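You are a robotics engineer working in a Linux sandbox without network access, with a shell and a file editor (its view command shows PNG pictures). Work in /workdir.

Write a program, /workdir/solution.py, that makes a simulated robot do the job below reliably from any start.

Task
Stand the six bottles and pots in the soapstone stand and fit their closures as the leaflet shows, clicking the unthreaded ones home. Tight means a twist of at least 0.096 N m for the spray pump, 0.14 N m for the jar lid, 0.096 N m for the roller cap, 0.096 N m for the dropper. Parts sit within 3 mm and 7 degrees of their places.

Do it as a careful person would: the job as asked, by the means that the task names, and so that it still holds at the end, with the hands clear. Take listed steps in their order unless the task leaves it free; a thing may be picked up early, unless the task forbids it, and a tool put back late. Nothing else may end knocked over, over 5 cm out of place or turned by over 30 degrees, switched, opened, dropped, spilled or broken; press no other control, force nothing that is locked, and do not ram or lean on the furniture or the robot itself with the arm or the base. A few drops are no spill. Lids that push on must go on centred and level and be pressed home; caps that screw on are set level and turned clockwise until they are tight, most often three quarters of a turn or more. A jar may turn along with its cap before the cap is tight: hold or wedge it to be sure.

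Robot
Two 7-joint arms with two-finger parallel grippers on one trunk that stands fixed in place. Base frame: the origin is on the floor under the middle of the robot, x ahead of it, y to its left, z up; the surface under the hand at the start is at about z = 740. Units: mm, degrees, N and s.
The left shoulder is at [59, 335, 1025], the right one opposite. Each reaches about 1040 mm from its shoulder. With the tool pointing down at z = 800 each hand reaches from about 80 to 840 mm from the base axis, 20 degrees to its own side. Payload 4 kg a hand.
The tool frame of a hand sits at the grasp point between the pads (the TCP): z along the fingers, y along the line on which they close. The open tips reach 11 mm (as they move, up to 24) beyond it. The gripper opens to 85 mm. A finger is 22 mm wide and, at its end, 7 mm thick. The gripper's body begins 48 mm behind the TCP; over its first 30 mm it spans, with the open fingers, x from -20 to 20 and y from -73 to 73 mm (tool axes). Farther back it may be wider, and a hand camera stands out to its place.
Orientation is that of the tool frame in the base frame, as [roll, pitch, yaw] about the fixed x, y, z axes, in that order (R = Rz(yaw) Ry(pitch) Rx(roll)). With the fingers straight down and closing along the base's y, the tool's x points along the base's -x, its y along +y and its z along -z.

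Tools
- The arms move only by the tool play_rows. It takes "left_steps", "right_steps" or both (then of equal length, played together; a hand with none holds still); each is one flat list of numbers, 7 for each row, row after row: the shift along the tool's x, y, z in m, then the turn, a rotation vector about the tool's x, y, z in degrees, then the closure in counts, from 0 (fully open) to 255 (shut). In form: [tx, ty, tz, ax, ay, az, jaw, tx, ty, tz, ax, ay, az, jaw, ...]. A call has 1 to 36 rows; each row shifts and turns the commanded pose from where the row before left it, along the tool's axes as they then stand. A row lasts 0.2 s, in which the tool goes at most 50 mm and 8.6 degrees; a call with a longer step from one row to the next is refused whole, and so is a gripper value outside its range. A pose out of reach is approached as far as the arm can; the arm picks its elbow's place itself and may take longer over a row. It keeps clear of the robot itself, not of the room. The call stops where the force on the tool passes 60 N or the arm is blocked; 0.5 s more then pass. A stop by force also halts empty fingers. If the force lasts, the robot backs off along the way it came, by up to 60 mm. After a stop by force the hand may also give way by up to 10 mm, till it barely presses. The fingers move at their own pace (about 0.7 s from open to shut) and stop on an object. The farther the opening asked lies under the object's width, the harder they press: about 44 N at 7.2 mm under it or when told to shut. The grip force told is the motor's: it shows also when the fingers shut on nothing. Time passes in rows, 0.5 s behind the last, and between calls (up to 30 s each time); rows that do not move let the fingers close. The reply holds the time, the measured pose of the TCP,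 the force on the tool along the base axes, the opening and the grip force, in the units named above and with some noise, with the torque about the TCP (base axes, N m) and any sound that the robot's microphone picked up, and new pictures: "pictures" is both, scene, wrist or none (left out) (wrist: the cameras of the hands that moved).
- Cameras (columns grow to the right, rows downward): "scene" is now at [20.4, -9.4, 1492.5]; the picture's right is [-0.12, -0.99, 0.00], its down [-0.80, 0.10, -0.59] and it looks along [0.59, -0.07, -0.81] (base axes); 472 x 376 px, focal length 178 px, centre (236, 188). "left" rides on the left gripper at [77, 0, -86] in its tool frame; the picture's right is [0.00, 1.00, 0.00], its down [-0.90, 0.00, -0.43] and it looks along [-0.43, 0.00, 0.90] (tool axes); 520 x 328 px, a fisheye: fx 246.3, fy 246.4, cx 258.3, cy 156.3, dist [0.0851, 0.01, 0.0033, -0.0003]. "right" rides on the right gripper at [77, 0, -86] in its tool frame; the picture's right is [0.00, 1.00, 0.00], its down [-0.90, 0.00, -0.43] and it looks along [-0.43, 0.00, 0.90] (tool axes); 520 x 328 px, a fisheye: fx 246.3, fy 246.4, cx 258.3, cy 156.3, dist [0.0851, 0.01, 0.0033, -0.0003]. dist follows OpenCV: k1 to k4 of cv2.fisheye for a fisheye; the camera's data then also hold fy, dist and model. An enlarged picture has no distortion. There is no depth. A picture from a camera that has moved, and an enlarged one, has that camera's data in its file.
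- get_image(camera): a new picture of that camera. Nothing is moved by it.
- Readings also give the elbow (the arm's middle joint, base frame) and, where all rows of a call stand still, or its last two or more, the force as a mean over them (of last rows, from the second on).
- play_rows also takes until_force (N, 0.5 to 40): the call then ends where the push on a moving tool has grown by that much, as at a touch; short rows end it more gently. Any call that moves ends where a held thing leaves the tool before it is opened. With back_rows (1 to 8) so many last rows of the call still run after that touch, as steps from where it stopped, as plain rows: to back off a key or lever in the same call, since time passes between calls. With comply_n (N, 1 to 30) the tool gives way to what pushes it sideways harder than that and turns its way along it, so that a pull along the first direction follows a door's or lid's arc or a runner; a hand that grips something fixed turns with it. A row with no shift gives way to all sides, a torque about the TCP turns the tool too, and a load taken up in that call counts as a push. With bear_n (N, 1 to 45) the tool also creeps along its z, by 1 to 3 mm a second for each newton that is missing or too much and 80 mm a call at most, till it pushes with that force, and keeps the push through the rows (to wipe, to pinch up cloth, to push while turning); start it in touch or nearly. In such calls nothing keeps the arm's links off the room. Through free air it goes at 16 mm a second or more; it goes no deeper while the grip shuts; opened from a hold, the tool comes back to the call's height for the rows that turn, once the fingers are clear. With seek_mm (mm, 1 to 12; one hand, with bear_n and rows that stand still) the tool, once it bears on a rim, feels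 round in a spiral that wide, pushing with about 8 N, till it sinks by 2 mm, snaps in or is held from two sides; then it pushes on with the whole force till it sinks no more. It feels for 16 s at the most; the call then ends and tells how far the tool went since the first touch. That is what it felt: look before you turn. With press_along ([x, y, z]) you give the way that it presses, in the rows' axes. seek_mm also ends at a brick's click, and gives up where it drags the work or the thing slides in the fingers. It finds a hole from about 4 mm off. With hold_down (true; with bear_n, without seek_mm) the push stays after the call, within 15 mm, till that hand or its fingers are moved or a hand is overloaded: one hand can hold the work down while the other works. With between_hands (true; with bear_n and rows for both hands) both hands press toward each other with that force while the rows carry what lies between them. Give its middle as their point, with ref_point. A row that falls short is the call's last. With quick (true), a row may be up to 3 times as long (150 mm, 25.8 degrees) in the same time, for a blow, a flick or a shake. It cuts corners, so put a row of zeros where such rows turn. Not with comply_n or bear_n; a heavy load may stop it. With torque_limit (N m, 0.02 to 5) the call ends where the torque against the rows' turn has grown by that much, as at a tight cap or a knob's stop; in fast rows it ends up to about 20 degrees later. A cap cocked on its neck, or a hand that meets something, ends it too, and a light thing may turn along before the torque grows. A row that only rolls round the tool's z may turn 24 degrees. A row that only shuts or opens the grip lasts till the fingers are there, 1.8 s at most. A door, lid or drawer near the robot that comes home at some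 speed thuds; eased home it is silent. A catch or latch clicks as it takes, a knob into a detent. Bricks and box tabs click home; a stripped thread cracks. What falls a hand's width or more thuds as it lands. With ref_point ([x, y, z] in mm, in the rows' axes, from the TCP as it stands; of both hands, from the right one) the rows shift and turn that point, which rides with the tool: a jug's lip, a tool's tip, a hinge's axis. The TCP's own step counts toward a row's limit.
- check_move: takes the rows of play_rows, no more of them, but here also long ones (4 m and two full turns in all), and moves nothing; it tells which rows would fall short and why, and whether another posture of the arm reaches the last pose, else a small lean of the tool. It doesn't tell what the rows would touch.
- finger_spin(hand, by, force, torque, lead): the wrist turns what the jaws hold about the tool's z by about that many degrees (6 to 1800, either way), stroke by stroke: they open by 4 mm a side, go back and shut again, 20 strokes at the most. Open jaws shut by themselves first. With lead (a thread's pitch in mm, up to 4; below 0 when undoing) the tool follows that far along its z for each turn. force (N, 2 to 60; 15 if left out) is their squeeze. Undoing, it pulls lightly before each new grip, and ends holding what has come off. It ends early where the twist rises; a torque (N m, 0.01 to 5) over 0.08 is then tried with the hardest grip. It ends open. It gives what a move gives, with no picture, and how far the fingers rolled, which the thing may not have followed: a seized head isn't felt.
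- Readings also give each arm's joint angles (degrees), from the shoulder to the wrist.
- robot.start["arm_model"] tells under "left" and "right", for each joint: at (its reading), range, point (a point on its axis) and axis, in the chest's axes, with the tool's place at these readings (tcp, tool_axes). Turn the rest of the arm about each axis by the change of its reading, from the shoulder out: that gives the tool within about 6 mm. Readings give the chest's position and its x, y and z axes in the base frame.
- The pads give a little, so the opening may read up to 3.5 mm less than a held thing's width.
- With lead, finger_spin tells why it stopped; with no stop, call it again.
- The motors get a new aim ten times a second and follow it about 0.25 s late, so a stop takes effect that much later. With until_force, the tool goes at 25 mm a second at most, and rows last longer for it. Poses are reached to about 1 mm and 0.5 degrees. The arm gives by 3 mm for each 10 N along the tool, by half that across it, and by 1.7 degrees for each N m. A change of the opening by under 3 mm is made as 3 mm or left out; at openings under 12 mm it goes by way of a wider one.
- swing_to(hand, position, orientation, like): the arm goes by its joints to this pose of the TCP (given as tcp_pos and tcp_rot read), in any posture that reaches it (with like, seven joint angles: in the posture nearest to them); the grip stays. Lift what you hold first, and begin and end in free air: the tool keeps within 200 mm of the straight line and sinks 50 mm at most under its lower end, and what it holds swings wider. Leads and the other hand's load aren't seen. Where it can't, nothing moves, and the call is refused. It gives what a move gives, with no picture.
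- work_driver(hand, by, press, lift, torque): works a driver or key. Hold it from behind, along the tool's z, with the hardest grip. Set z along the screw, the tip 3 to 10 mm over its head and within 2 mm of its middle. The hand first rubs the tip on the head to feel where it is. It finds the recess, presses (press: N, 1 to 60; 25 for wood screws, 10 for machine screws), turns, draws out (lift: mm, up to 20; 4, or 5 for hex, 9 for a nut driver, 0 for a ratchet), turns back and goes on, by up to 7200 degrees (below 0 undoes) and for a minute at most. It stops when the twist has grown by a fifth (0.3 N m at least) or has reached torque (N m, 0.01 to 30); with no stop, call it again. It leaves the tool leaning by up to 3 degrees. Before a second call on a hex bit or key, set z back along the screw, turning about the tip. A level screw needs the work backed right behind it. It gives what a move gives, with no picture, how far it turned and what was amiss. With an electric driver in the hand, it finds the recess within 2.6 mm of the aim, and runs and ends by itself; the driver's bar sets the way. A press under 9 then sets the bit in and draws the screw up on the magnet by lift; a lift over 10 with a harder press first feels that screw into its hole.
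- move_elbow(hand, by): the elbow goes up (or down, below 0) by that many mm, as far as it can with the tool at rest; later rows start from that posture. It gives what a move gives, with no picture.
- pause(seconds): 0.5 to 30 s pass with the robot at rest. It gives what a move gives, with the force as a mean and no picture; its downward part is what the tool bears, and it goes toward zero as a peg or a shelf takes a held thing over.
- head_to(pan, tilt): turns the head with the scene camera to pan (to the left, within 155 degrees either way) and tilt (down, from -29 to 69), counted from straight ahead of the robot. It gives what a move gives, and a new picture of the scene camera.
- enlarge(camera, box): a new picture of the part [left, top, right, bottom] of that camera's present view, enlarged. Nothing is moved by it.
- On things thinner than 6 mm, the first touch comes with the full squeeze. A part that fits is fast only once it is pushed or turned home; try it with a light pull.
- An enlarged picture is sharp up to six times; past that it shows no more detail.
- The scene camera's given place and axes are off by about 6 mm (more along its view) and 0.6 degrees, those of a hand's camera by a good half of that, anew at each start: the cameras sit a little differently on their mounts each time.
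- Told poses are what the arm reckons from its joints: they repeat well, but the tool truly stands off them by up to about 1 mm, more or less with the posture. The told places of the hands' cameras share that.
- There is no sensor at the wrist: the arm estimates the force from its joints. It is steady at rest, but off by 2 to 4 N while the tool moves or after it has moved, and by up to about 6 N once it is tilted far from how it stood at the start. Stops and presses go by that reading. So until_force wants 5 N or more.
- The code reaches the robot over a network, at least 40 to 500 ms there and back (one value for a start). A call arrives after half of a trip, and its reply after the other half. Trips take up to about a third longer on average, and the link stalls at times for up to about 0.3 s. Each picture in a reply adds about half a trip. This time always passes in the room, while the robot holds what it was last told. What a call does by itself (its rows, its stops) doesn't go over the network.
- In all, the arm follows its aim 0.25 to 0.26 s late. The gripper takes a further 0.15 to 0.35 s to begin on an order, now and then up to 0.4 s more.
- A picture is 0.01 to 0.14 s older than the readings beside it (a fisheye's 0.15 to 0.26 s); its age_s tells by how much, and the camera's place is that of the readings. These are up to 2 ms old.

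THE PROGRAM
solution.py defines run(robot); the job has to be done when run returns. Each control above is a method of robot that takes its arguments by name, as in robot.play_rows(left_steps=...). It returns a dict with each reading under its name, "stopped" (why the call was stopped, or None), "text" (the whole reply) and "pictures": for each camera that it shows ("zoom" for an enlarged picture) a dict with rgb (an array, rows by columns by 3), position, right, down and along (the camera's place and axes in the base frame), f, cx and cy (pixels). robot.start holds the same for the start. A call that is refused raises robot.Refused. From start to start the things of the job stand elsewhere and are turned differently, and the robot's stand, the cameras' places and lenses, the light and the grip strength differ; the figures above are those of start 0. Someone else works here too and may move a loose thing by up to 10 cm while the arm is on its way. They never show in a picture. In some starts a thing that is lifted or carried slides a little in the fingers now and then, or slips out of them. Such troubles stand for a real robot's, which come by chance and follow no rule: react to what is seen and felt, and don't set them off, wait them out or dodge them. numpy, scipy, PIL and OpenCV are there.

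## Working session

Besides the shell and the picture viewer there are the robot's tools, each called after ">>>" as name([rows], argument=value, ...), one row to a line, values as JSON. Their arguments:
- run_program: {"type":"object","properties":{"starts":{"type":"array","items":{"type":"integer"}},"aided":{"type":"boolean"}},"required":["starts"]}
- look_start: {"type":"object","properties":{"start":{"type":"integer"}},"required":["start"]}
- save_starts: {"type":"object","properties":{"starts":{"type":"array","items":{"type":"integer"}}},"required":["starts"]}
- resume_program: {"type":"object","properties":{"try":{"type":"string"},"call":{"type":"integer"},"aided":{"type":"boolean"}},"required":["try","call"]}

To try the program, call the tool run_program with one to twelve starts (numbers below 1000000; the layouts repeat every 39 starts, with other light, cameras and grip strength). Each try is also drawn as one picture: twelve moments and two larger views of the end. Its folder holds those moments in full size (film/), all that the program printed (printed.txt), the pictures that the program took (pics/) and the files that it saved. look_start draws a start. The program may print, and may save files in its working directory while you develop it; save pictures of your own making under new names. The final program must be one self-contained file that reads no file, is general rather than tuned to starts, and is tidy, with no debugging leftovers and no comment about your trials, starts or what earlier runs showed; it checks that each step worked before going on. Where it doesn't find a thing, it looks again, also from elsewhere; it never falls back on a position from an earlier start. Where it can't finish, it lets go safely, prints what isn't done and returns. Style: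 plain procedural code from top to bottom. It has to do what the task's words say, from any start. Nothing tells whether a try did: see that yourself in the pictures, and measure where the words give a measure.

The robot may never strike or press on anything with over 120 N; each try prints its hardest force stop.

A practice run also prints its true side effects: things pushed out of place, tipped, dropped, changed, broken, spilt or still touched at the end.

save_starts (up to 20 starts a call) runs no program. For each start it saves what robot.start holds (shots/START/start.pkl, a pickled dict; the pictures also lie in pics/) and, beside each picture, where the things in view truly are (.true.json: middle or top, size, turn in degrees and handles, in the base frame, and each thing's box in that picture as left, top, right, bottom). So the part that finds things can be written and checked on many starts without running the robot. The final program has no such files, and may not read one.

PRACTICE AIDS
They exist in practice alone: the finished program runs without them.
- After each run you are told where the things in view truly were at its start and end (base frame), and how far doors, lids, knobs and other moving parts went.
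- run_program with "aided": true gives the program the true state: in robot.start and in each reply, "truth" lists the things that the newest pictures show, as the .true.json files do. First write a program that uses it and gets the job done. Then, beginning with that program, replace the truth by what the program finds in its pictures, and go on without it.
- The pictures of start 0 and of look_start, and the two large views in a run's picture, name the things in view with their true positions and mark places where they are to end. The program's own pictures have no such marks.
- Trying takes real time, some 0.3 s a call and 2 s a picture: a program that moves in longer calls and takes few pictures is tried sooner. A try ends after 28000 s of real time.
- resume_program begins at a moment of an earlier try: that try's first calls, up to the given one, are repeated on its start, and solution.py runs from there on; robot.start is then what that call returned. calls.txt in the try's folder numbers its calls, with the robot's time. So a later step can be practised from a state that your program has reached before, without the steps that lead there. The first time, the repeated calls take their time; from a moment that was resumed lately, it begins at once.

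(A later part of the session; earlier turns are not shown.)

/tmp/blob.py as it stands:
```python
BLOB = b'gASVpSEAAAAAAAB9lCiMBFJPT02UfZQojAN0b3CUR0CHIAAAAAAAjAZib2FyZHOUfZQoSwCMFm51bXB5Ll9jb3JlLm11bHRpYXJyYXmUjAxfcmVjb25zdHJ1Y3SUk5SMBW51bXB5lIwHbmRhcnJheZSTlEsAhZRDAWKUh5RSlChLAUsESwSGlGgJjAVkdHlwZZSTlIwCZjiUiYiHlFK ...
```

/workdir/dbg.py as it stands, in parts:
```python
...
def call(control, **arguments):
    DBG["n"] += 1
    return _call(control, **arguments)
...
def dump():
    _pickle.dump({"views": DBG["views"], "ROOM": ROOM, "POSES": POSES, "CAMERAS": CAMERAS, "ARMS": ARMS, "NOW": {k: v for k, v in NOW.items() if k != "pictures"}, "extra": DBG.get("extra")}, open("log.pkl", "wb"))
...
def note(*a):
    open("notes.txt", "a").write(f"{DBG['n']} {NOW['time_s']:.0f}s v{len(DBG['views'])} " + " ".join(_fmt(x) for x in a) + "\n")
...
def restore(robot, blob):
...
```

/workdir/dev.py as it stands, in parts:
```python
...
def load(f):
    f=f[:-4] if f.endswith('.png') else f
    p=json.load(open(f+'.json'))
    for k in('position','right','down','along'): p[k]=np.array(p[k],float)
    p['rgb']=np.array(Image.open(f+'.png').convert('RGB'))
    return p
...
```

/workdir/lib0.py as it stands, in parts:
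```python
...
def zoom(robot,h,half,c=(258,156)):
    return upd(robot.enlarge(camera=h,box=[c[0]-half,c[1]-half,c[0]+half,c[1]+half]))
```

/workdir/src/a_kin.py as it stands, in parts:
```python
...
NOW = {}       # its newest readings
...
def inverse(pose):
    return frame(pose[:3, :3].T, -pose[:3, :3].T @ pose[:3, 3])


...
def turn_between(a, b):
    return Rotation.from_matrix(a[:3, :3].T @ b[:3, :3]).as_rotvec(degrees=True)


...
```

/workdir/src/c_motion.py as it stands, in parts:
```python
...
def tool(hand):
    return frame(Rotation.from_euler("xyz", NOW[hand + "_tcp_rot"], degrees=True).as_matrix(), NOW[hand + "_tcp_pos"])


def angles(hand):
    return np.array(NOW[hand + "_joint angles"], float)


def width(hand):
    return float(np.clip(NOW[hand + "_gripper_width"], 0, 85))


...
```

```bash
cd /workdir && cat src/k_job.py dbg.py x5.py x6.py mk.sh res.sh sh.sh lib.py
```

```text
def home(name):
    """Where a part belongs."""
    if name in POCKETS:
        return POSES["stand"] @ frame(np.eye(3), [*POCKETS[name], -STAND["depth"]])
    return POSES[SEATS[name][0]] @ frame(np.eye(3), UP * SEATS[name][1])


def entry(name):
    """How high over its place a part is clear of what it goes into or over."""
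    if name in POCKETS:
        return STAND["depth"]
    tops = [placed(POSES[part], UP * PARTS[part]["height"])[2] for part in DONE if base_of(part) == base_of(name)]
    return max(tops) - home(name)[2, 3]


def base_of(name):
    return name if name in POCKETS else base_of(SEATS[name][0])


def plan_fitting(name):
    goals = home(name)[None] if name in LABELLED else spun(home(name), 4 if name in POCKETS else 24)
    return plan_move(name, goals, 95 if name in SLEEVED else 32, entry(name) + 20)


def fetch(name):
    """Get a part into a hand and over its place, putting it down on the way to grip it anew if need be."""
    for _ in range(4):
        if not inspect(name):
            raise Setback(f"the {name} is not where it was")
        upright = angle_between(POSES[name][:3, 2], UP) < 20
        plan = plan_fitting(name) if upright or name in SLEEVED else None
        detour = None if plan else plan_parking(name)
        note("plan", name, plan and describe(plan), detour and describe(detour))
        if plan:
            pick(name, plan)
            carry(plan["hand"], plan, entry(name) + 20)
            return plan
        if not detour:
            break
        park(name, detour)
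    raise Setback(f"there is no way to grip the {name}")


def look_at_seat(hand, name):
    """From over its place, see how a part sits in the hand and where its place is."""
    target = home(name)
    if name in POCKETS:
        view = check_hold(hand, corners(shifted(target, UP * STAND["depth"]), (60, 60)))
        seen = fit("stand", POSES["stand"], [view], (3, 2, 1.2), (2, 2, 0.2, 0.02, 0.02, 0.3))
        note("seat", name, support("stand", seen, [view]), seen[:3, 3] - POSES["stand"][:3, 3], turn_between(POSES["stand"], seen))
        POSES["stand"] = seen
    else:
        host = SEATS[name][0]
        view = check_hold(hand, ball(*bounds(host, POSES[host])))
        seen = fit(host, POSES[host], [view], (2, 1.2), (1, 1, 0.2, 0.2, 0.2, 0.5))
        note("seat", name, support(host, seen, [view]), seen[:3, 3] - POSES[host][:3, 3], turn_between(POSES[host], seen))
        POSES[host] = seen


def aim(hand):
    """The tool pose that has the part in the hand at its place, turned as little as can be."""
    name, held = HELD[hand]
    now, goal = tool(hand) @ held, home(name)
    spin = turn_between(goal, now)[2] if not PARTS[name]["square"] else 0
    return max(spun(goal @ frame(turn(UP * spin), [0, 0, 0]), 4), key=lambda option: option[:3, 0] @ now[:3, 0]) @ inverse(held)


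def height_left(hand):
    return float((tool(hand) @ HELD[hand][1])[2, 3] - home(HELD[hand][0])[2, 3])


def down(hand):
    return (-tool(hand)[2, :3]).tolist()


def log_state(tag, hand, reply=None):
    off = (tool(hand) @ HELD[hand][1])[:3, 3] - home(HELD[hand][0])[:3, 3] if hand in HELD else tool(hand)[:3, 3]
    note(tag, off, np.array(NOW[hand + "_wrist_force"]), np.array(NOW[hand + "_moment"]), width(hand), NOW["stopped"], extra_text())


def inspect_seated(name, hand):
    centre, radius = bounds(name, POSES[name])
    views = close_views(hand, centre, radius + 10, 3, [name, "stand"])
    pose = fit(name, POSES[name], views, (4, 3, 2, 1.2), (3, 3, 4, 3, 3, 3))
    rel = inverse(home(name)) @ pose
    note("seated", name, merit(name, pose, views), rel[:3, 3], angle_between(rel[:3, 2], UP), turn_between(home(name), pose)[2])
    POSES[name] = pose


def stand_bottle(name):
    hand = fetch(name)["hand"]
    look_at_seat(hand, name)
    goal = aim(hand)
    glide(hand, shifted(goal, UP * (entry(name) + 5)), 5)
    log_state("over", hand)
    feel(hand, shifted(goal, -UP * 5), 10, 1.5)
    log_state("down", hand)
    let_go(hand)
    DONE.append(name)
    inspect_seated(name, hand)


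def twist(hand, centre, degrees, step, **options):
    """Turn the hand about the upright through a point, clockwise from above."""
    start = tool(hand)
    count = int(np.ceil(abs(degrees) / step))
    about = frame(np.eye(3), centre)
    poses = [about @ frame(turn(-UP * degrees * k / count), [0, 0, 0]) @ inverse(about) @ start for k in range(count + 1)]
    return play(hand, [[*(inverse(a) @ b)[:3, 3], *turn_between(a, b)] for a, b in zip(poses[:-1], poses[1:])], **options)


def fit_closure(name):
    plan = fetch(name)
    hand = plan["hand"]
    look_at_seat(hand, name)
    if entry(name) > 25:
        glide(hand, shifted(aim(hand), UP * (entry(name) + 6)), 5)
        feel(hand, shifted(aim(hand), UP * 25), 8, 4)
        log_state("tip in", hand)
        look_at_seat(hand, name)
    goal = aim(hand)
    glide(hand, shifted(goal, UP * min(entry(name) + 5, 18)), 5)
    log_state("over", hand)
    feel(hand, shifted(goal, -UP * 6), 6, 1.2)
    log_state("down", hand)
    checkpoint("down " + name)
    if SEATS[name][2]:
        if lean_of(tool(hand)) > 32:
            let_go(hand)
            inspect_seated(name, hand)
            plan = plan_move(name, spun(POSES[name], 24), 32, 0)
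            note("regrip", describe(plan))
            hand = plan["hand"]
            pick(name, plan)
        screw(hand, name, plan)
    else:
        for force in (10, 20, 32, 45):
            reply = play(hand, [np.zeros(6)] * 6, bear_n=force, press_along=down(hand))
            log_state(f"bear {force}", hand)
            if "click" in reply["text"]:
                break
    let_go(hand)
    DONE.append(name)
    inspect_seated(name, hand)


def screw(hand, name, plan):
    centre = home(name)[:3, 3]
    for stroke in range(14):
        before = tool(hand)
        for _ in range(3):
            reply = twist(hand, centre, 16, 4, bear_n=5, press_along=down(hand), torque_limit=1.6 * SEATS[name][2])
            log_state(f"twist {stroke} {np.linalg.norm(turn_between(before, tool(hand))):.0f}", hand)
            if reply["stopped"]:
                return
        set_jaws(hand, plan["size"] + 8)
        twist(hand, centre, -np.linalg.norm(turn_between(before, tool(hand))), 8)
        squeeze(hand, plan["size"])


import pickle as _pickle, time as _time, copy as _copy
np.set_printoptions(precision=2, suppress=True, linewidth=170)
DBG = {"n": 0, "views": [], "tag": "", "t0": _time.time()}
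_call, _make_view = call, make_view
def call(control, **arguments):
    DBG["n"] += 1
    return _call(control, **arguments)
def make_view(picture, hand=None):
    view = _make_view(picture, hand)
    view["n"] = DBG["n"]
    DBG["views"].append(dict({k: v for k, v in view.items() if k != "rgb"}, tag=DBG["tag"], poses=dict(POSES), done=list(DONE), time=NOW["time_s"],
                             joints=angles(hand) if hand else None))
    return view
def dump():
    _pickle.dump({"views": DBG["views"], "ROOM": ROOM, "POSES": POSES, "CAMERAS": CAMERAS, "ARMS": ARMS, "NOW": {k: v for k, v in NOW.items() if k != "pictures"}, "extra": DBG.get("extra")}, open("log.pkl", "wb"))
_Setback_init = Setback.__init__
def _init(self, *a):
    _Setback_init(self, *a)
    open("setbacks.txt", "a").write(f"{DBG['n']} {NOW.get('time_s')} {a}\n")
Setback.__init__ = _init

def _fmt(x):
    if isinstance(x, (float, np.floating)): return f"{x:.2f}"
    if isinstance(x, np.ndarray) and x.shape == (4, 4): return f"<{x[:3,3].round(1)} t{angle_between(x[:3,2],UP):.1f}>"
    if isinstance(x, (list, tuple)): return "(" + " ".join(_fmt(y) for y in x) + ")"
    return str(x)
def note(*a):
    open("notes.txt", "a").write(f"{DBG['n']} {NOW['time_s']:.0f}s v{len(DBG['views'])} " + " ".join(_fmt(x) for x in a) + "\n")
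def extra_text():
    keys = [k for k in NOW if k not in ("text", "pictures")]
    return " / ".join(l for l in NOW["text"].splitlines() if l.split(":")[0].strip() not in keys or l.split(":")[0].strip() not in DBG.setdefault("keys", set(LINK["robot"].start)))[:300]
def describe(p):
    g = p['grip']
    return f"{p['hand'][0]} c{p['cost']:.1f} w{p['size']:.0f} pl{p['play']} pick{lean_of(p['start']@g):.0f} put{lean_of(p['goal']@g):.0f} tipz{(g[:3,3]+g[:3,2]*tip_reach(p['size']))[2]:.0f}"
def checkpoint(label):
    DBG.setdefault("checks", []).append((DBG["n"], label, _copy.deepcopy(dict(ROOM=ROOM, POSES=POSES, CAMERAS=CAMERAS, ARMS=ARMS, HELD=HELD, JAWS=JAWS, DONE=DONE))))
    _pickle.dump(DBG["checks"], open("checks.pkl", "wb"))
    note("CHECKPOINT", label)
def restore(robot, blob):
    import base64
    state = _pickle.loads(base64.b64decode(blob))
    LINK["robot"] = robot
    NOW.update(robot.start)
    for shape in PARTS.values(): prepare_shape(shape)
    for k, v in state.items():
        globals()[k].update(v) if k != "DONE" else DONE.extend(v)
def run(robot):
    import traceback
    try:
        DBG["tag"] = "room"
        begin(robot)
        DBG["tag"] = "survey"
        doubts = look_over()
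        note("missing", [n for n in PARTS if n not in POSES])
        for name in [*POCKETS, *SEATS]:
            DBG["tag"] = name
            checkpoint("begin " + name)
            if name not in POSES or (name in SEATS and SEATS[name][0] not in DONE):
                continue
            try:
                (stand_bottle if name in POCKETS else fit_closure)(name)
            except Setback as e:
                note("SETBACK", name, e)
                for hand in list(HELD): let_go(hand)
            except Exception:
                note("ERROR", traceback.format_exc())
                for hand in list(HELD): let_go(hand)
        for hand in HANDS: rest(hand)
        print(DONE, NOW["time_s"], round(_time.process_time()))
    finally:
        dump()
def run(robot):
    restore(robot, BLOB)
    hand = "left"
    try:
        r = call("pause", seconds=0.5)
        print(r["text"]); print([k for k in r])
        for k in range(9):
            r = call("finger_spin", hand=hand, by=90, lead=3, force=15, torque=0.15)
            log_state("spin", hand)
            note([l for l in r["text"].splitlines() if not l.startswith(("left_", "right_", "chest", "head"))])
        print(r["text"])
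    finally:
        dump()
#!/bin/sh
cd /workdir && cat src/[a-x]_*.py dbg.py "$@" > solution.py && python3 -m py_compile solution.py
#!/bin/bash
# res.sh RUN LABEL xfile : build solution.py with the checkpoint state embedded
cd /workdir && python3 - "$1" "$2" <<'PY'
import pickle,sys,base64
C=[c for c in pickle.load(open(f'runs/{sys.argv[1]}/checks.pkl','rb')) if c[1]==sys.argv[2] or str(c[0])==sys.argv[2]][0]
open('/tmp/blob.py','w').write(f'\nBLOB = {base64.b64encode(pickle.dumps(C[2]))!r}\n');print('n',C[0],C[1])
PY
./mk.sh /tmp/blob.py $3
#!/bin/bash
# show notes compactly: sh.sh RUN [from] [to]
sed -n "${2:-1},${3:-\$}p" /workdir/runs/$1/notes.txt | sed -E 's/(left|right) joints allow a turn about the tool.s z of: \[[^]]*\]//; s/(left|right) joints allow.*//; s/stopped in row ([0-9]+) \((left|right) hand\): the force on the tool changed[^/]*/TOUCH\1/; s/stopped in row ([0-9]+) \((left|right) hand\): the torque grew[^/]*/TORQUE\1/; s/ None / /; s/\[ +/[/g; s/ +/ /g' | grep -v CHECKPOINT | cut -c1-${W:-210}
import glob,pickle,time,sys,json
for _f in sorted(glob.glob('/workdir/src/[a-x]_*.py')): exec(compile(open(_f).read(),_f,'exec'))
from dev import load,truth,tile,ortho
from PIL import Image
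np.set_printoptions(precision=2,suppress=True,linewidth=170)
for _s in PARTS.values(): prepare_shape(_s)
def start_of(s):
    st=pickle.load(open(f'/workdir/shots/{s%39}/start.pkl','rb'));NOW.update(st);learn_arms(st);learn_cameras(st)
    ROOM.clear();ROOM.update(top=740.,fixtures={},boards={});POSES.clear();HELD.clear()
    return st
def load_run(d,images=True):
    d='/workdir/runs/'+d
    L=pickle.load(open(d+'/log.pkl','rb'))
    for k,g in (('ROOM',ROOM),('POSES',POSES),('CAMERAS',CAMERAS),('ARMS',ARMS),('NOW',NOW)): g.clear();g.update(L[k])
    F=sorted([f for f in glob.glob(d+'/pics/*.png') if '/000_' not in f],key=lambda f:int(f.split('/')[-1].split('_')[0]))
    if len(F)!=len(L['views']): print('COUNT',len(F),len(L['views']))
    for v,f in zip(L['views'],F):
        v['file']=f
        if images: v['rgb']=np.array(Image.open(v['file']).convert('RGB'))
    return L
def pix(v):
    if 'rgb' not in v: v['rgb']=np.array(Image.open(v['file']).convert('RGB'))
    return v
def draw(v,name,pose,col=(255,0,0),im=None,k=1,reach=1.2,show_found=False):
    im=cv2.resize(v['rgb'],None,fx=k,fy=k,interpolation=cv2.INTER_CUBIC) if im is None else im
    m=match_edges(name,pose,v,reach)
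    for p,n,o,s in zip(m['pixels'],m['normals'],m['offsets'],m['strength']):
        if show_found and s>6: cv2.circle(im,tuple(((p+o*n)*k-.5).round().astype(int).tolist()),0,(0,255,0),-1)
        cv2.circle(im,tuple((p*k-.5).round().astype(int).tolist()),0 if k<2 else 1,col,-1)
    return im
def survey_of(d):
    L=load_run(d);V=[v for v in L['views'] if v['tag']=='survey']
    for h in HANDS:
        W=[v for v in L['views'] if v['hand']==h and v['tag'] in('cal','survey')]
        for v in W: v['pose']=v['told']@CAMERAS[h]['fix']
        calibrate(h,W)
    for k,b in ROOM['boards'].items():
        b=fit('board',b,V,(20,12,6,3,1.5),(30,30,2,.2,.2,3));ROOM['boards'][k]=b;ROOM['fixtures'][k]=prism(b,*BOARD['half'],-10,0)
    return L,V
def crop(v,name,pose,size=150,col=(255,0,0),r=None,**kw):
    c=placed(pose,UP*PARTS[name]['height']/2);r=r or np.hypot(PARTS[name]['height']/2,PARTS[name]['radius']*1.3)*1.15+2
    p=project(v,c);h=r*v['f']/np.linalg.norm(c-v['pose'][:3,3]);k=size/(2*h)
    M=np.array([[k,0,-(p[0]-h)*k+.5*k-.5],[0,k,-(p[1]-h)*k+.5*k-.5]]);im=cv2.warpAffine(v['rgb'],M,(size,size),flags=cv2.INTER_CUBIC)
    im=(255*(im/255.)**.8).astype('u1')
    if col is not None:
      m=match_edges(name,pose,v,1.2)
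      for q in m['pixels']:
        x,y=((q-p+h)*k-.5).round().astype(int)
        if 0<=x<size and 0<=y<size: im[y,x]=col
    return im
def err(name,pose,T):
    if name not in T: return None
    t=T[name];c=placed(pose,UP*PARTS[name]['height']/2)
    return np.r_[c-t['centre'],angle_between(pose[:3,2],UP)-t['tilt']]

def note(*a): pass
```

```bash
cd /workdir && ls; ls runs; ls runs/011_start9 runs/012*; ls *.png /tmp/*.png 2>/dev/null | head -30
```

```text
__pycache__
dbg.py
dev.py
lib.py
lib0.py
mk.sh
mos.py
par.sh
pics
res.sh
runs
sh.sh
shapefit.py
shots
solution.py
src
start0
t1.py
t10.py
t11.py
t12.py
t13.py
t14.py
t15.py
t16.py
t17.py
t18.py
t19.py
t2.py
t20.py
t21.py
t22.py
t23.py
t24.py
t25.py
t26.py
t27.py
t28.py
t29.py
t3.py
t30.py
t31.py
t4.py
t5.py
t6.py
t7.py
t8.py
t9.py
tab.py
x1.py
x2.py
x3.py
x4.py
x5.py
x6.py
xlib.py
002_start1
004_start0
005_start0
006_start0
007_start14
007_start22
007_start4
008_start0
009_start0
009_start32
010_start0
010_start10
010_start14
010_start18
010_start19
010_start21
010_start27
010_start3
010_start30
010_start33
010_start6
010_start9
011_start27
011_start6
011_start9
012_start9
runs/011_start9:
calls.txt
checks.pkl
film
film.png
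log.pkl
notes.txt
pics
printed.txt
setbacks.txt
solution.py

runs/012_start9:
calls.txt
film
film.png
log.pkl
notes.txt
printed.txt
solution.py
/tmp/a.png
/tmp/b.png
/tmp/c.png
```

View /workdir/runs/011_start9/film.png

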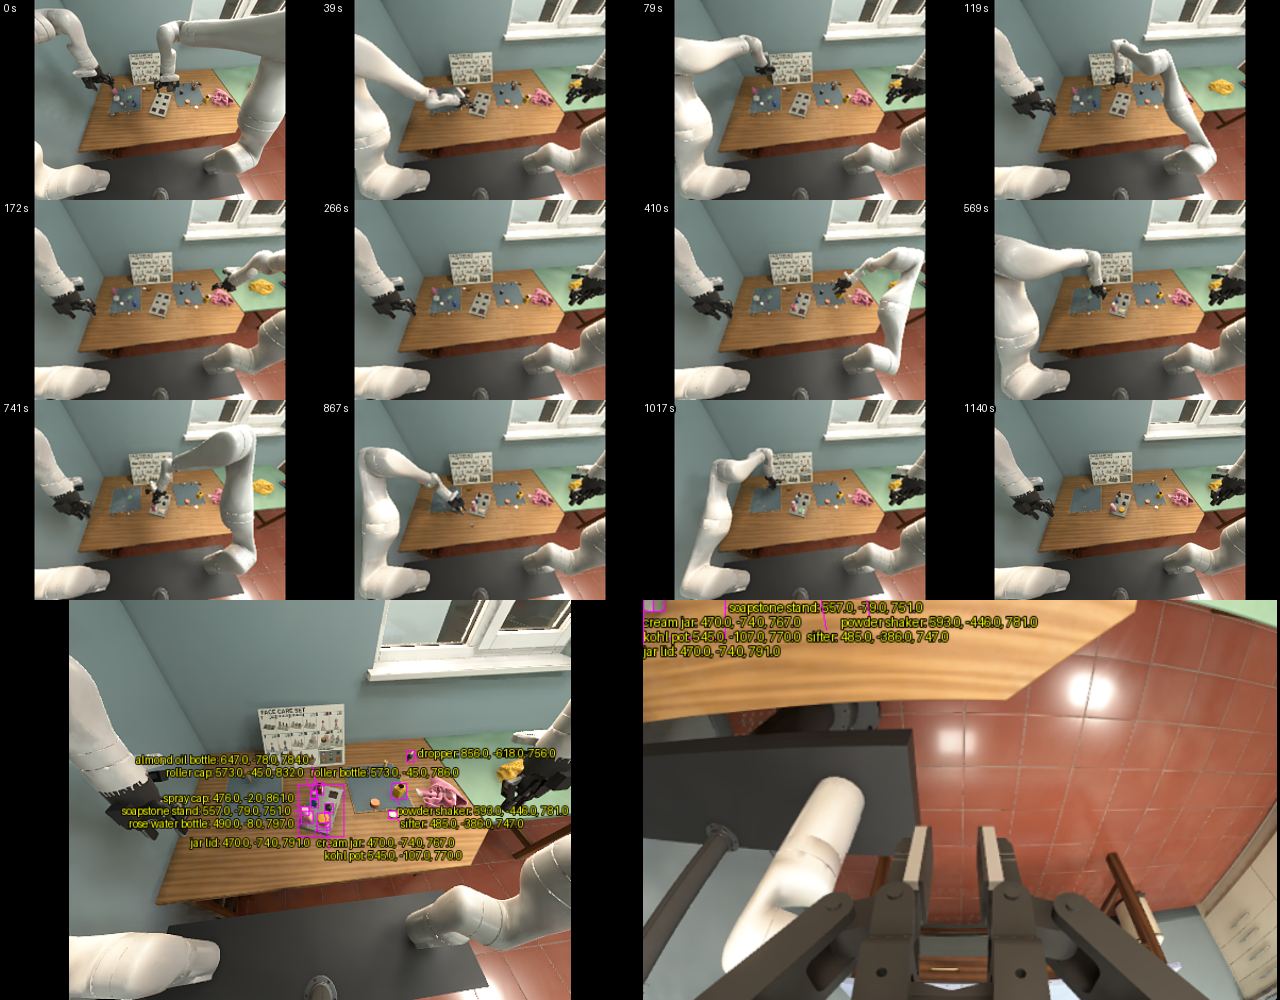

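```bash
cd /workdir && ls pics | head; ls runs/002_start1/pics runs/004_start0/pics runs/005_start0/pics runs/006_start0/pics | grep png | head -70 | tr '\n' ' '; cat x1.py | head -30
```

```text
000_left.png 000_right.png 000_scene.png 000_left.png 000_right.png 000_scene.png 004_scene.png 005_zoom.png 006_right.png 007_zoom.png 008_zoom.png 009_zoom.png 010_zoom.png 011_zoom.png 012_zoom.png 000_left.png 000_right.png 000_scene.png 003_zoom.png 006_zoom.png 009_zoom.png 012_zoom.png 014_zoom.png 000_left.png 000_right.png 000_scene.png 003_zoom.png 005_zoom.png 008_zoom.png 011_zoom.png 013_zoom.png 016_zoom.png 019_zoom.png 021_zoom.png 023_zoom.png 027_zoom.png 030_zoom.png 035_zoom.png 037_zoom.png 040_zoom.png 042_zoom.png 045_zoom.png 047_zoom.png 050_zoom.png 052_zoom.png 056_zoom.png 064_zoom.png 065_zoom.png 072_zoom.png 073_zoom.png 076_zoom.png 077_zoom.png 081_zoom.png 082_zoom.png 089_zoom.png 090_zoom.png def run(robot):
    note(robot.start); learn_arms(robot.start)
    np.set_printoptions(precision=2, suppress=True)
    T = {t['name']: t for t in robot.start['truth']}
    c = np.array(T['soapstone stand']['centre']) + [0, 0, 12]
    t0 = time.time()
    for h in ('right', 'left'):
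        for yaw, lean, d in [(0,25,330),(0,0,330),(0,50,330),(60,10,330),(60,45,330),(120,20,330),(-60,10,330),(-60,45,330),(-120,20,330),(170,0,330),(20,25,250)]:
            g = view_pose(c, d, yaw, lean)
            r = jmove(robot, h, g)
            if r is None: continue
            e = tool_pose(h)
            print(h, yaw, lean, 'err', e[:3, 3] - g[:3, 3], turn_between(g, e), NOW[h + '_joint angles'], postures(h, [g])[0][0].round(), NOW['time_s'], round(time.time() - t0))
            shot(robot, h, 110, tag='stand')
            e = tool_pose(h)
            print('     later', e[:3, 3] - g[:3, 3], turn_between(g, e))
        if h == 'right':
            jmove(robot, h, frame(hand_down(0), [450, -400, 1000]))
    g = frame(hand_down(90), [450, 60, 950])
    jmove(robot, 'left', g)
    for yaw in (90, 0, -90):
        jmove(robot, 'left', frame(hand_down(yaw), [450, 60, 950]))
        jmove(robot, 'right', view_pose([450, 60, 1020], 400, 90, 100))
        for c in ((0, 130, 255) if yaw == 0 else (0,)):
            jaws(robot, 'left', c); jaws(robot, 'left', c)
            print(c, NOW['left_gripper_width'])
            shot(robot, 'right', 70, tag='grip')
            shot(robot, 'left', 150, tag='self')
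        jaws(robot, 'left', 0)
    print(NOW['time_s'], round(time.time() - t0))
```

```bash
cd /workdir && python3 -c "
from PIL import Image
import glob
fs=sorted(glob.glob('runs/004_start0/pics/0[01]*zoom.png'))
for f in fs: print(f, Image.open(f).size)
ims=[Image.open(f).convert('RGB') for f in fs[1:7]]
W=Image.new('RGB',(1500,1000))
for i,im in enumerate(ims):
    im.thumbnail((500,500));W.paste(im,((i%3)*500,(i//3)*500))
W.save('/tmp/a.png')
"
```

```text
runs/004_start0/pics/005_zoom.png (472, 376)
runs/004_start0/pics/007_zoom.png (520, 520)
runs/004_start0/pics/008_zoom.png (520, 520)
runs/004_start0/pics/009_zoom.png (520, 520)
runs/004_start0/pics/010_zoom.png (520, 520)
runs/004_start0/pics/011_zoom.png (520, 520)
runs/004_start0/pics/012_zoom.png (520, 520)
```

View /tmp/a.png

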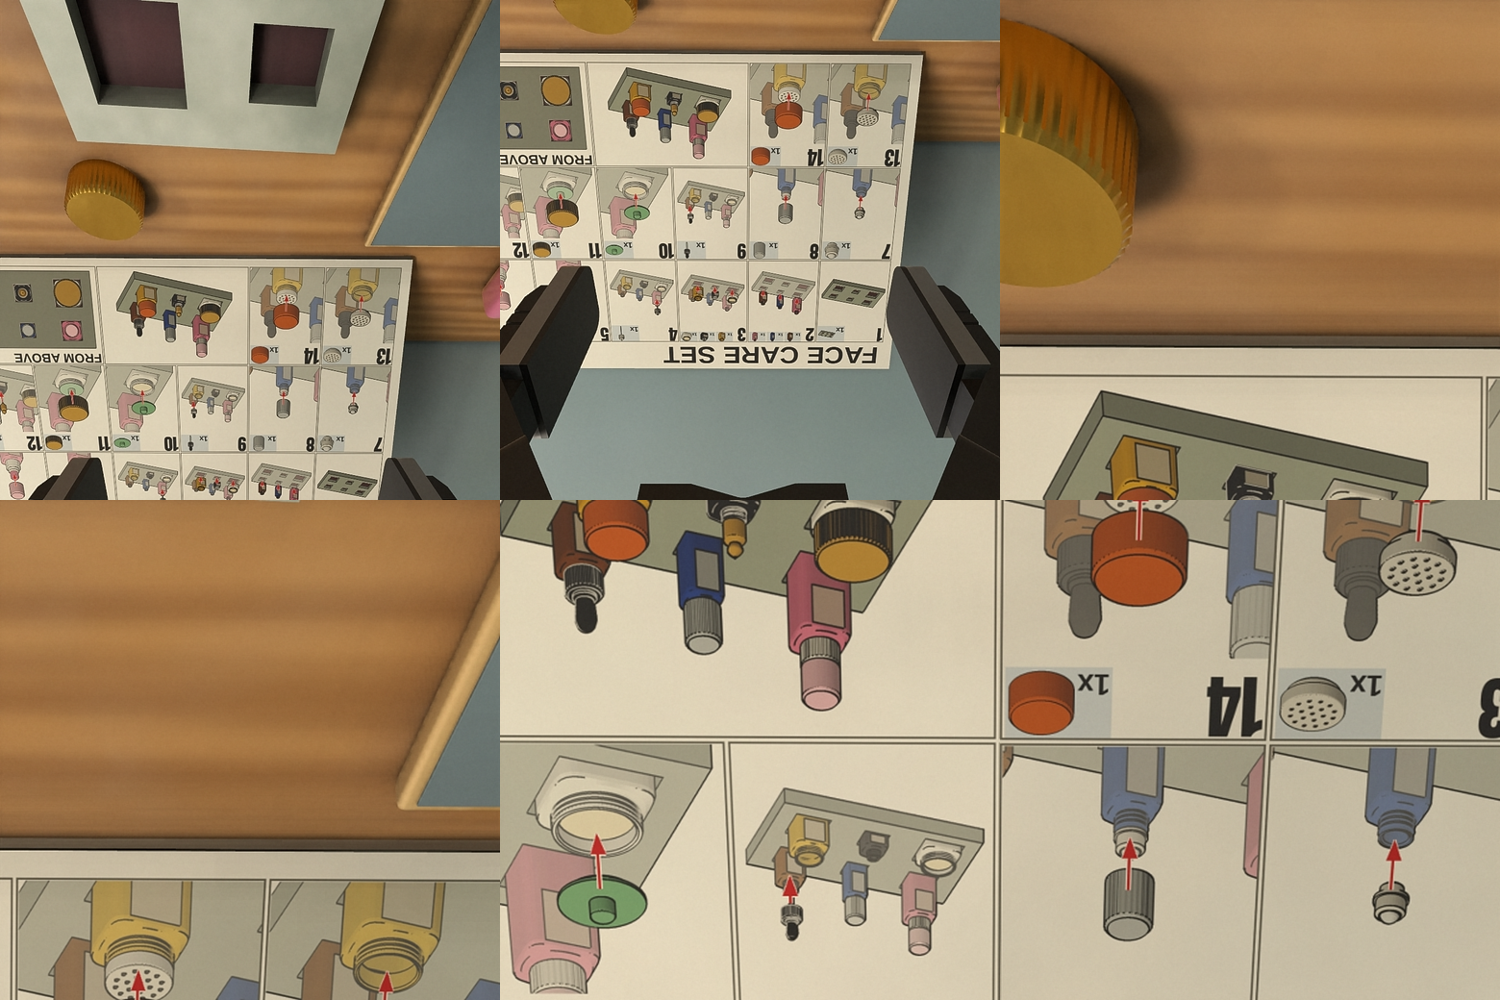

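```bash
cd /workdir && for r in 9 6 27; do echo == $r; cut -c1-260 runs/011_start$r/setbacks.txt; done; sed -n 1,8p runs/012_start9/notes.txt | cut -c1-420; tail -22 runs/012_start9/printed.txt | cut -c1-300
```

```text
== 9
289 396.9 ('the powder shaker is not where it was',)
465 646.4 ('the left hand did not get there: None',)
533 749.2 ('the right hand did not get there: None',)
573 815.8 ('the left hand did not get there: None',)
671 957.6 ('swing_to was refused: it found no way there; nothing moved',)
708 1011.9 ('the left hand did not get there: None',)
788 1133.5 ('the right hand did not get there: stopped in row 3 (right hand): the held thing left the tool; the commanded pose is now the measured one',)
== 6
292 503.1 ('the right hand did not get there: stopped in row 3 (right hand): the held thing left the tool; the commanded pose is now the measured one',)
294 505.9 ('the right hand has no free way to [ 514. -494.  832.]',)
294 505.9 ('the right hand has no free way to [ 554. -454.  832.]',)
294 505.9 ('the right hand has no free way to [ 521. -477.  840.]',)
294 505.9 ('the right hand has no free way to [ 519. -522.  862.]',)
294 505.9 ('the right hand has no free way to [ 572. -488.  863.]',)
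294 505.9 ('the right hand has no free way to [ 548. -479.  862.]',)
294 505.9 ('the right hand has no free way to [ 558. -452.  832.]',)
294 505.9 ("the right hand can't look at [ 615. -554.  765.]",)
294 505.9 ('the right hand has no free way to [ 542. -257.  836.]',)
294 505.9 ('the right hand has no free way to [ 550. -239.  845.]',)
294 505.9 ('the right hand has no free way to [ 524. -296.  845.]',)
294 505.9 ('the right hand has no free way to [ 542. -371.  836.]',)
294 505.9 ('the right hand has no free way to [ 664. -436.  845.]',)
294 505.9 ('the right hand has no free way to [ 528. -313.  836.]',)
294 505.9 ('the right hand has no free way to [ 568. -374.  867.]',)
294 505.9 ("the right hand can't look at [ 644. -316.  769.]",)
294 505.9 ('the right hand has no free way to [ 280. -540. 1080.]',)
294 505.9 ('the right hand has no free way to [ 280. -540. 1080.]',)
294 505.9 ('the right hand has no free way to [ 280. -540. 1080.]',)
294 505.9 ('the right hand has no free way to [ 623. -404.  828.]',)
294 505.9 ('the right hand has no free way to [ 582. -445.  828.]',)
294 505.9 ('the right hand has no free way to [ 566. -503.  828.]',)
294 505.9 ('the right hand has no free way to [ 607. -447.  858.]',)
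294 505.9 ('the right hand has no free way to [ 563. -485.  836.]',)
294 505.9 ('the right hand has no free way to [ 612. -469.  858.]',)
294 505.9 ('the right hand has no free way to [ 587. -473.  857.]',)
294 505.9 ("the right hand can't look at [ 683. -505.  761.]",)
294 505.9 ('the right hand has no free way to [ 280. -540. 1080.]',)
== 27
225 357.8 ('the left hand did not get there: None',)
253 399.9 ('swing_to was refused: it found no way there; nothing moved',)
273 425.7 ('the powder shaker is not where it was',)
293 464.9 ('the fingers met something on the way to the kohl pot',)
324 518.5 ('the left hand did not get there: None',)
337 537.5 ('there is no way to grip the dropper',)
2 917s v0 spin [-0.23  0.11  7.02] [0.6 0.2 0.3] [ 0.01  0.19 -0.18] 35.50 None left_mean force: [0.72, 0.26, 0.12] / right_mean force: [0.59, 0.62, 0.82] / fingers rolled: 90.0 / strokes: 2
2 917s v0 (time_s: 917.4 fingers rolled: 90.0 strokes: 2)
3 931s v0 spin [0.05 0.62 6.22] [ 0.2 -0.5  1.1] [ 0.15 -0.1  -0.05] 35.50 None left_mean force: [0.22, -0.61, 0.8] / right_mean force: [0.29, 0.73, 0.48] / fingers rolled: 90.0 / strokes: 2
3 931s v0 (time_s: 931.0 fingers rolled: 90.0 strokes: 2)
4 952s v0 spin [-1.65 -0.59  5.92] [ 1.2 -0.8 -0.1] [ 0.18  0.07 -0.21] 35.50 None left_mean force: [1.18, -0.77, -0.15] / right_mean force: [0.11, 0.2, 0.45] / fingers rolled: 90.0 / strokes: 2
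4 952s v0 (time_s: 951.9 fingers rolled: 90.0 strokes: 2)
5 966s v0 spin [-1.65  1.1   5.32] [-0.1  0.4 -0.1] [ 0.04 -0.13 -0.23] 35.50 None left_mean force: [0.01, 0.0, -0.23] / right_mean force: [0.12, 0.21, 0.39] / fingers rolled: 90.0 / strokes: 2
5 966s v0 (time_s: 966.0 fingers rolled: 90.0 strokes: 2)
left_wrist_force: [1.3, -0.4, 0.4]
left_mean force: [1.37, -0.38, 0.47]
left_moment: [0.19, 0.06, -0.13]
left_gripper_width: 35.8
left_finger_force: 0.0
left_joint angles: [25.6, 55.6, -23.9, 59.3, 20.2, 67.4, 107.0]
left_elbow: [373.9, 185.9, 1265.0]
right_tcp_pos: [280.3, -540.0, 1079.9]
right_tcp_rot: [-179.9, 9.8, 0.1]
right_wrist_force: [0.4, 0.5, 0.3]
right_mean force: [0.32, 0.53, 0.29]
right_moment: [-0.02, -0.04, 0.03]
right_gripper_width: 35.8
right_finger_force: 0.0
right_joint angles: [-34.2, 4.8, 4.0, 96.1, 5.7, 86.9, 37.6]
right_elbow: [85.9, -354.0, 1443.9]
chest position: [0.1, 0.0, 1024.9]
chest axes: [[1.0, 0.0, 0.0], [0.0, 1.0, 0.0], [0.0, 0.0, 1.0]]
head pan, tilt: [-6.3, 52.3]
fingers rolled: 2.0
strokes: 2
stopped: the twist at the wrist rose to the torque asked for
```

```bash
cd /workdir && sed -n '778,790p' runs/011_start9/calls.txt | cut -c1-200; grep -E "^(7[6-9][0-9]) " runs/011_start9/notes.txt | cut -c1-200; echo; sed -n '284,293p' runs/011_start6/calls.txt | cut -c1-200; grep -E "^(2[7-9][0-9]) " runs/011_start6/notes.txt | cut -c1-200;echo; sed -n '666,672p' runs/011_start9/calls.txt | cut -c1-300;  grep -E "^(6[67][0-9]) " runs/011_start9/notes.txt | cut -c1-200; sed -n '248,254p' runs/011_start27/calls.txt | cut -c1-300; cat runs/012_start9/notes.txt | grep " spin " | cut -c1-70
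```

```text
778 1119.6 s play_rows
779 1120.7 s pause
780 1120.7 s enlarge
781 1123.9 s play_rows
782 1126.5 s swing_to
783 1127.6 s pause
784 1127.7 s enlarge
785 1130.7 s play_rows
786 1132.1 s play_rows
787 1133.5 s play_rows
788 1134.3 s play_rows
789 1135.7 s play_rows
790 1140.1 s play_rows
768 1100s v203 seated jar lid 0.34 [ 0.44 -2.2  -3.65] 3.53 -103.63
768 1100s v203 CHECKPOINT begin kohl stick
781 1121s v207 inspect kohl stick 0.58 <[ 752.5 -308.   759. ] t93.0> (0.58 0.58)
781 1121s v207 plan kohl stick None r c7.8 w14 pl13 pick17 put20 tipz38
785 1128s v208 last look kohl stick 0.55 [-0.03 -0.37 -0.02] [-0.16 -0.   -0.01]
786 1131s v208 arrive [-0.68 -0.4   0.96] [-0.18 -0.01  0.25]
787 1132s v208 grip kohl stick 14.40 14.70 17.50 (-0.60 -1.10 0.40)
788 1134s v208 SETBACK kohl stick the right hand did not get there: stopped in row 3 (right hand): the held thing left the tool; the commanded pose is now the measured one
790 1136s v208 CHECKPOINT begin sifter
790 1136s v208 CHECKPOINT begin shaker cap

284 485.9 s swing_to
285 487.4 s play_rows
286 491.3 s swing_to
287 495.0 s swing_to
288 496.4 s pause
289 496.7 s enlarge
290 500.0 s play_rows
291 501.4 s play_rows
292 503.1 s play_rows
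293 504.3 s play_rows
282 476s v97 inspect rose water bottle 0.61 <[441.2  -0.8 759.2] t90.0> (0.61 0.61)
282 476s v97 plan rose water bottle None r c8.2 w36 pl13 pick30 put60 tipz30
289 496s v98 last look rose water bottle 0.31 [ 1.48  0.87 -0.04] [-0.01 -0.04 -0.  ]
290 500s v98 arrive [-0.33 -0.21 -0.3 ] [-0.05 -0.06 -0.09]
291 501s v98 grip rose water bottle 36.00 36.00 19.70 (-0.20 -0.30 0.20)
292 503s v98 SETBACK rose water bottle the right hand did not get there: stopped in row 3 (right hand): the held thing left the tool; the commanded pose is now the measured one
294 506s v98 CHECKPOINT begin powder shaker
294 506s v98 SETBACK powder shaker the right hand can't look at [ 615. -554.  765.]
294 506s v98 CHECKPOINT begin kohl pot
294 506s v98 SETBACK kohl pot the right hand can't look at [ 644. -316.  769.]
294 506s v98 CHECKPOINT begin cream jar
294 506s v98 SETBACK cream jar the right hand has no free way to [ 280. -540. 1080.]
294 506s v98 CHECKPOINT begin spray pump
294 506s v98 CHECKPOINT begin spray nozzle
294 506s v98 CHECKPOINT begin spray cap
294 506s v98 CHECKPOINT begin roller ball insert
294 506s v98 SETBACK roller ball insert the right hand has no free way to [ 280. -540. 1080.]
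294 506s v98 CHECKPOINT begin roller cap
294 506s v98 SETBACK roller cap the right hand has no free way to [ 280. -540. 1080.]
294 506s v98 CHECKPOINT begin dropper
294 506s v98 SETBACK dropper the right hand can't look at [ 683. -505.  761.]
294 506s v98 CHECKPOINT begin inner disc
294 506s v98 CHECKPOINT begin jar lid
294 506s v98 CHECKPOINT begin kohl stick
294 506s v98 CHECKPOINT begin sifter
294 506s v98 CHECKPOINT begin shaker cap

666 954.2 s play_rows
667 955.4 s play_rows
668 956.4 s pause
669 956.5 s enlarge
670 957.6 s play_rows
671 958.6 s play_rows
672 960.1 s play_rows
660 940s v184 inspect dropper 0.45 <[ 779.3 -462.1  781.1] t114.3> (0.45 0.45)
660 940s v184 plan dropper r c14.6 w25 pl13 pick42 put75 tipz61 None
664 950s v185 last look dropper 0.51 [ 0.08 -0.14 -0.02] [ 0.04  0.03 -0.01]
665 953s v185 arrive [-0.1  -0.45  0.18] [ 0.12 -0.05 -0.05]
666 954s v185 grip dropper 24.80 25.00 18.30 (-0.80 -0.50 0.20)
669 956s v186 hold dropper 0.51 [0.44 0.   0.54] [-0.05 -0.9   0.19] 25.00
671 958s v186 SETBACK dropper swing_to was refused: it found no way there; nothing moved
673 960s v186 CHECKPOINT begin inner disc
248 390.8 s pause
249 390.9 s enlarge
250 392.2 s play_rows
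251 395.8 s swing_to
252 399.9 s swing_to
253 401.3 s play_rows
254 402.6 s play_rows
2 917s v0 spin [-0.23  0.11  7.02] [0.6 0.2 0.3] [ 0.01  0.19 -0.18] 3
3 931s v0 spin [0.05 0.62 6.22] [ 0.2 -0.5  1.1] [ 0.15 -0.1  -0.05] 3
4 952s v0 spin [-1.65 -0.59  5.92] [ 1.2 -0.8 -0.1] [ 0.18  0.07 -0.21
5 966s v0 spin [-1.65  1.1   5.32] [-0.1  0.4 -0.1] [ 0.04 -0.13 -0.23
6 987s v0 spin [-1.64  0.19  4.53] [ 0.1 -0.8  0.6] [ 0.13 -0.13 -0.33
7 1001s v0 spin [-1.94  0.81  4.02] [-0.4  1.6 -0.1] [-0.27 -0.14 -0.2
8 1021s v0 spin [-1.01  0.61  3.44] [ 1.3 -0.4  0.7] [ 0.34  0.15 -0.0
9 1035s v0 spin [-1.87  1.01  3.03] [ 0.2 -0.3  0.1] [ 0.25 -0.16 -0.1
10 1054s v0 spin [-1.97  0.65  2.85] [ 1.3 -0.4  0.4] [ 0.19  0.06 -0.
```

```bash
cd /workdir && for r in 9 6 27; do W=170 ./sh.sh 011_start$r | grep -E " (down|bear [0-9]+|seated|tip in) " | cut -d' ' -f4- ; done | head -70; python3 - <<'E'
import pickle
st=pickle.load(open('shots/0/start.pkl','rb'));print(st['arm_model']['left']['range'])
E
```

```text
down [0.33 -0.01 3.7 ] [2.1 -0.5 0.5] [0.05 0.11 -0.03] 32.00 TOUCH17/ stopped in row 17 (right hand): the force on the tool changed by as much as was asked;
seated almond oil bottle 0.27 [-0.26 -0.53 1.46] 0.56 -1.54
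down [0.47 -0. 2.22] [-1. 0.2 2.4] [0.13 -0.09 0.01] 25.90 TOUCH17/ stopped in row 17 (left hand): the force on the tool changed by as much as was asked; the
seated roller bottle 0.44 [0.72 0.83 1.93] 0.37 0.55
down [0.55 -0.1 1.32] [0.5 0.9 1.7] [0.09 0.22 -0.1 ] 35.80 TOUCH17/ stopped in row 17 (left hand): the force on the tool changed by as much as was asked; th
seated rose water bottle 0.44 [0.39 -0.1 1.48] 0.06 -0.07
down [-0.42 0.27 1.54] [0.2 -0.3 1.5] [0. 0.03 0.07] 30.10 TOUCH17/ stopped in row 17 (right hand): the force on the tool changed by as much as was asked; t
seated kohl pot 0.29 [0.25 0.05 1.09] 1.15 -1.23
down [0.26 -0. 9.42] [0.7 -0.2 2.4] [0.14 0.06 -0.12] 41.30 TOUCH14/ stopped in row 14 (left hand): the force on the tool changed by as much as was asked; t
seated cream jar -0.27 [0.46 -0.57 9.93] 2.52 -0.54
tip in [-0.16 0.49 24.41] [-0.4 -1.7 0.3] [0.27 0.03 -0.32] 25.90 
down [-0.22 0.01 6.4 ] [-0.7 -1.2 0.9] [0.05 -0.08 -0.23] 25.90 TOUCH14/ stopped in row 14 (left hand): the force on the tool changed by as much as was aske
seated spray pump 0.70 [0.99 -0.1 6.1 ] 0.27 74.99
seated spray pump 0.65 [0.05 -0.3 5.94] 0.19 32.42
down [0.49 0.05 5.51] [-0.1 -0.9 1.5] [0.38 -0.06 -0.07] 14.70 TOUCH10/ stopped in row 10 (left hand): the force on the tool changed by as much as was asked
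bear 10 [0.87 -0.38 4.82] [-0.4 0.8 9.8] [0.37 0. -0.07] 14.70 left_mean force: [-0.33, 0.56, 8.14] / right_mean force: [-0.36, 0.31, -0.24] / 
bear 20 [1.97 -1.33 0.24] [-2.2 1.6 19.6] [0.32 -0.11 -0.01] 14.70 left_mean force: [-1.99, 1.77, 16.06] / right_mean force: [-0.37, 0.29, -0.24] / / heard:
bear 32 [2.2 -2.08 -8.06] [-4.1 3.7 31. ] [0.13 0.26 -0.15] 14.70 left_mean force: [-3.25, 3.05, 26.04] / right_mean force: [-0.36, 0.29, -0.23] / 
bear 45 [2.68 -2.37 -7.95] [-6.3 6.1 44.9] [0.25 0.42 -0.13] 14.70 left_mean force: [-6.19, 5.88, 42.93] / right_mean force: [-0.36, 0.32, -0.23] / 
down [0.25 -0.09 1.16] [-1.5 -0.3 1.6] [0.19 -0.31 -0.05] 25.60 TOUCH20/ stopped in row 20 (right hand): the force on the tool changed by as much as was ask
bear 10 [0.72 0.52 1.09] [-3.2 -1.3 10.8] [0.1 -0.13 0.09] 25.60 left_mean force: [0.44, 1.36, 0.72] / right_mean force: [-2.85, -1.23, 8.86] / 
bear 20 [1.37 1.95 1.05] [-4.6 -1.8 20.8] [0.2 -0.11 0.04] 25.60 left_mean force: [0.43, 1.35, 0.7] / right_mean force: [-4.33, -1.75, 18.2] / 
bear 32 [0.38 1.38 -12.44] [-4.8 -3.4 26.2] [0.25 0.08 0.18] 25.90 left_mean force: [0.4, 0.78, 1.07] / right_mean force: [-4.55, -2.72, 24.49] / / heard: s
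bear 45 [0.27 1.72 -28.03] [-9.1 -6.2 44.6] [-0.06 0.58 0.3 ] 25.60 left_mean force: [0.42, 0.66, 1.18] / right_mean force: [-6.78, -4.05, 33.05] / 
down [0.12 -0.24 0.9 ] [-1.9 -1.1 2.3] [0.23 -0.1 -0.13] 15.40 TOUCH14/ stopped in row 14 (left hand): the force on the tool changed by as much as was asked
bear 10 [0.35 -0.62 0.79] [-3. 0.3 9.6] [0.08 0.05 -0.19] 15.40 left_mean force: [-2.79, 0.08, 8.05] / right_mean force: [0.01, 0.42, -0.16] / 
bear 20 [0.25 -0.57 -0.71] [-2.8 2.1 18.2] [0. 0.12 -0.29] 15.40 left_mean force: [-3.46, 1.73, 17.75] / right_mean force: [0.02, 0.4, -0.17] / / heard: sna
bear 32 [0.13 -0.69 -0.73] [-5.8 5.6 32.3] [-0.15 0.31 -0.33] 15.40 left_mean force: [-5.42, 5.23, 29.53] / right_mean force: [0.02, 0.41, -0.17] / 
bear 45 [1.38 0.5 -4.8 ] [-6.8 8.7 43.2] [-0.33 0.64 -0.58] 15.70 left_mean force: [-7.15, 7.96, 40.53] / right_mean force: [0.01, 0.4, -0.17] / 
down [0.09 0.29 7.62] [0.1 0.3 2.2] [0.08 -0.08 -0.02] 24.00 TOUCH13/ stopped in row 13 (left hand): the force on the tool changed by as much as was asked; 
seated roller cap 0.37 [0.16 -0.5 6.86] 0.39 -144.24
down [-0.92 -0.53 -4.29] [-0.7 -1.3 3.7] [0.19 -0.33 -0.15] 12.20 
bear 10 [-0.4 -1.6 -7.97] [-0.7 -2.8 7.1] [0.24 -0.21 -0.18] 12.20 left_mean force: [-0.63, -2.48, 7.16] / right_mean force: [0.69, 0.2, 0.89] / 
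bear 20 [-0.23 -1.79 -8.07] [-3.6 0.9 20. ] [0.35 -0.14 -0.17] 12.20 left_mean force: [-3.17, 0.38, 18.26] / right_mean force: [0.7, 0.2, 0.87] / 
bear 32 [-0.06 -2.11 -8.57] [-6.3 4. 31.4] [0.53 -0.05 -0.15] 12.20 left_mean force: [-6.14, 3.68, 30.1] / right_mean force: [0.7, 0.21, 0.88] / 
bear 45 [0.25 -2.44 -8.77] [-8.7 6.6 45.3] [0.66 0. -0.1 ] 12.20 left_mean force: [-8.38, 6.42, 43.0] / right_mean force: [0.72, 0.22, 0.89] / 
down [-0.88 0.21 -1.15] [0.8 -1.9 0.9] [0.3 0.03 -0.17] 49.60 TOUCH17/ stopped in row 17 (left hand): the force on the tool changed by as much as was asked
seated jar lid 0.34 [0.44 -2.2 -3.65] 3.53 -103.63
down [0.09 -0.3 2.15] [-0.3 -0.6 0.9] [0.06 0.03 0.06] 31.80 TOUCH17/ stopped in row 17 (right hand): the force on the tool changed by as much as was asked; 
seated almond oil bottle 0.28 [0.65 0.15 1.61] 0.20 -0.04
down [0.16 0.37 2.49] [0.3 1.1 1.8] [-0.18 0.11 0.14] 25.90 TOUCH17/ stopped in row 17 (left hand): the force on the tool changed by as much as was asked; th
seated roller bottle 0.39 [0.22 0.62 3.4 ] 0.28 0.47
down [-0.51 0.28 12.32] [0.8 0.1 -0.9] [-0.02 0.2 0.11] 32.00 TOUCH10/ stopped in row 10 (right hand): the force on the tool changed by as much as was asked;
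seated almond oil bottle -0.14 [0.33 0.23 10.71] 0.10 0.42
down [0.23 -0.26 2.56] [-2.1 1. 8. ] [0.2 0.02 0.12] 25.90 
down [0.06 -0.66 1.6 ] [-1.5 2.4 7.3] [-0.03 -0.01 0.04] 41.30 
[[-175.0, 175.0], [-126.0, 126.0], [-175.0, 175.0], [2.0, 145.0], [-175.0, 175.0], [-117.0, 117.0], [-175.0, 175.0]]
```

```bash
cd /workdir && cat > x6.py <<'E'
def run(robot):
    restore(robot, BLOB)
    hand = "left"
    try:
        r = call("pause", seconds=0.5)
        t0 = tool(hand)
        for by, tq in [(20,.15),(50,.15),(70,.15),(200,.15),(720,.15),(90,.15),(90,.25),(90,.35),(90,.5),(90,.8),(90,1.3)]:
            t = NOW["time_s"]
            r = call("finger_spin", hand=hand, by=by, lead=3, force=15, torque=tq)
            note(by, tq, NOW["time_s"] - t, (inverse(t0) @ tool(hand))[:3, 3], turn_between(t0, tool(hand)), angles(hand).round(), width(hand),
                 [l for l in r["text"].splitlines() if not l.startswith(("left_", "right_", "chest", "head", "time"))], [k for k in r if not k.startswith(("left_", "right_", "chest", "head", "time"))])
    finally:
        dump()
E
./res.sh 011_start9 633 x6.py
```

```text
n 633 down roller cap
```

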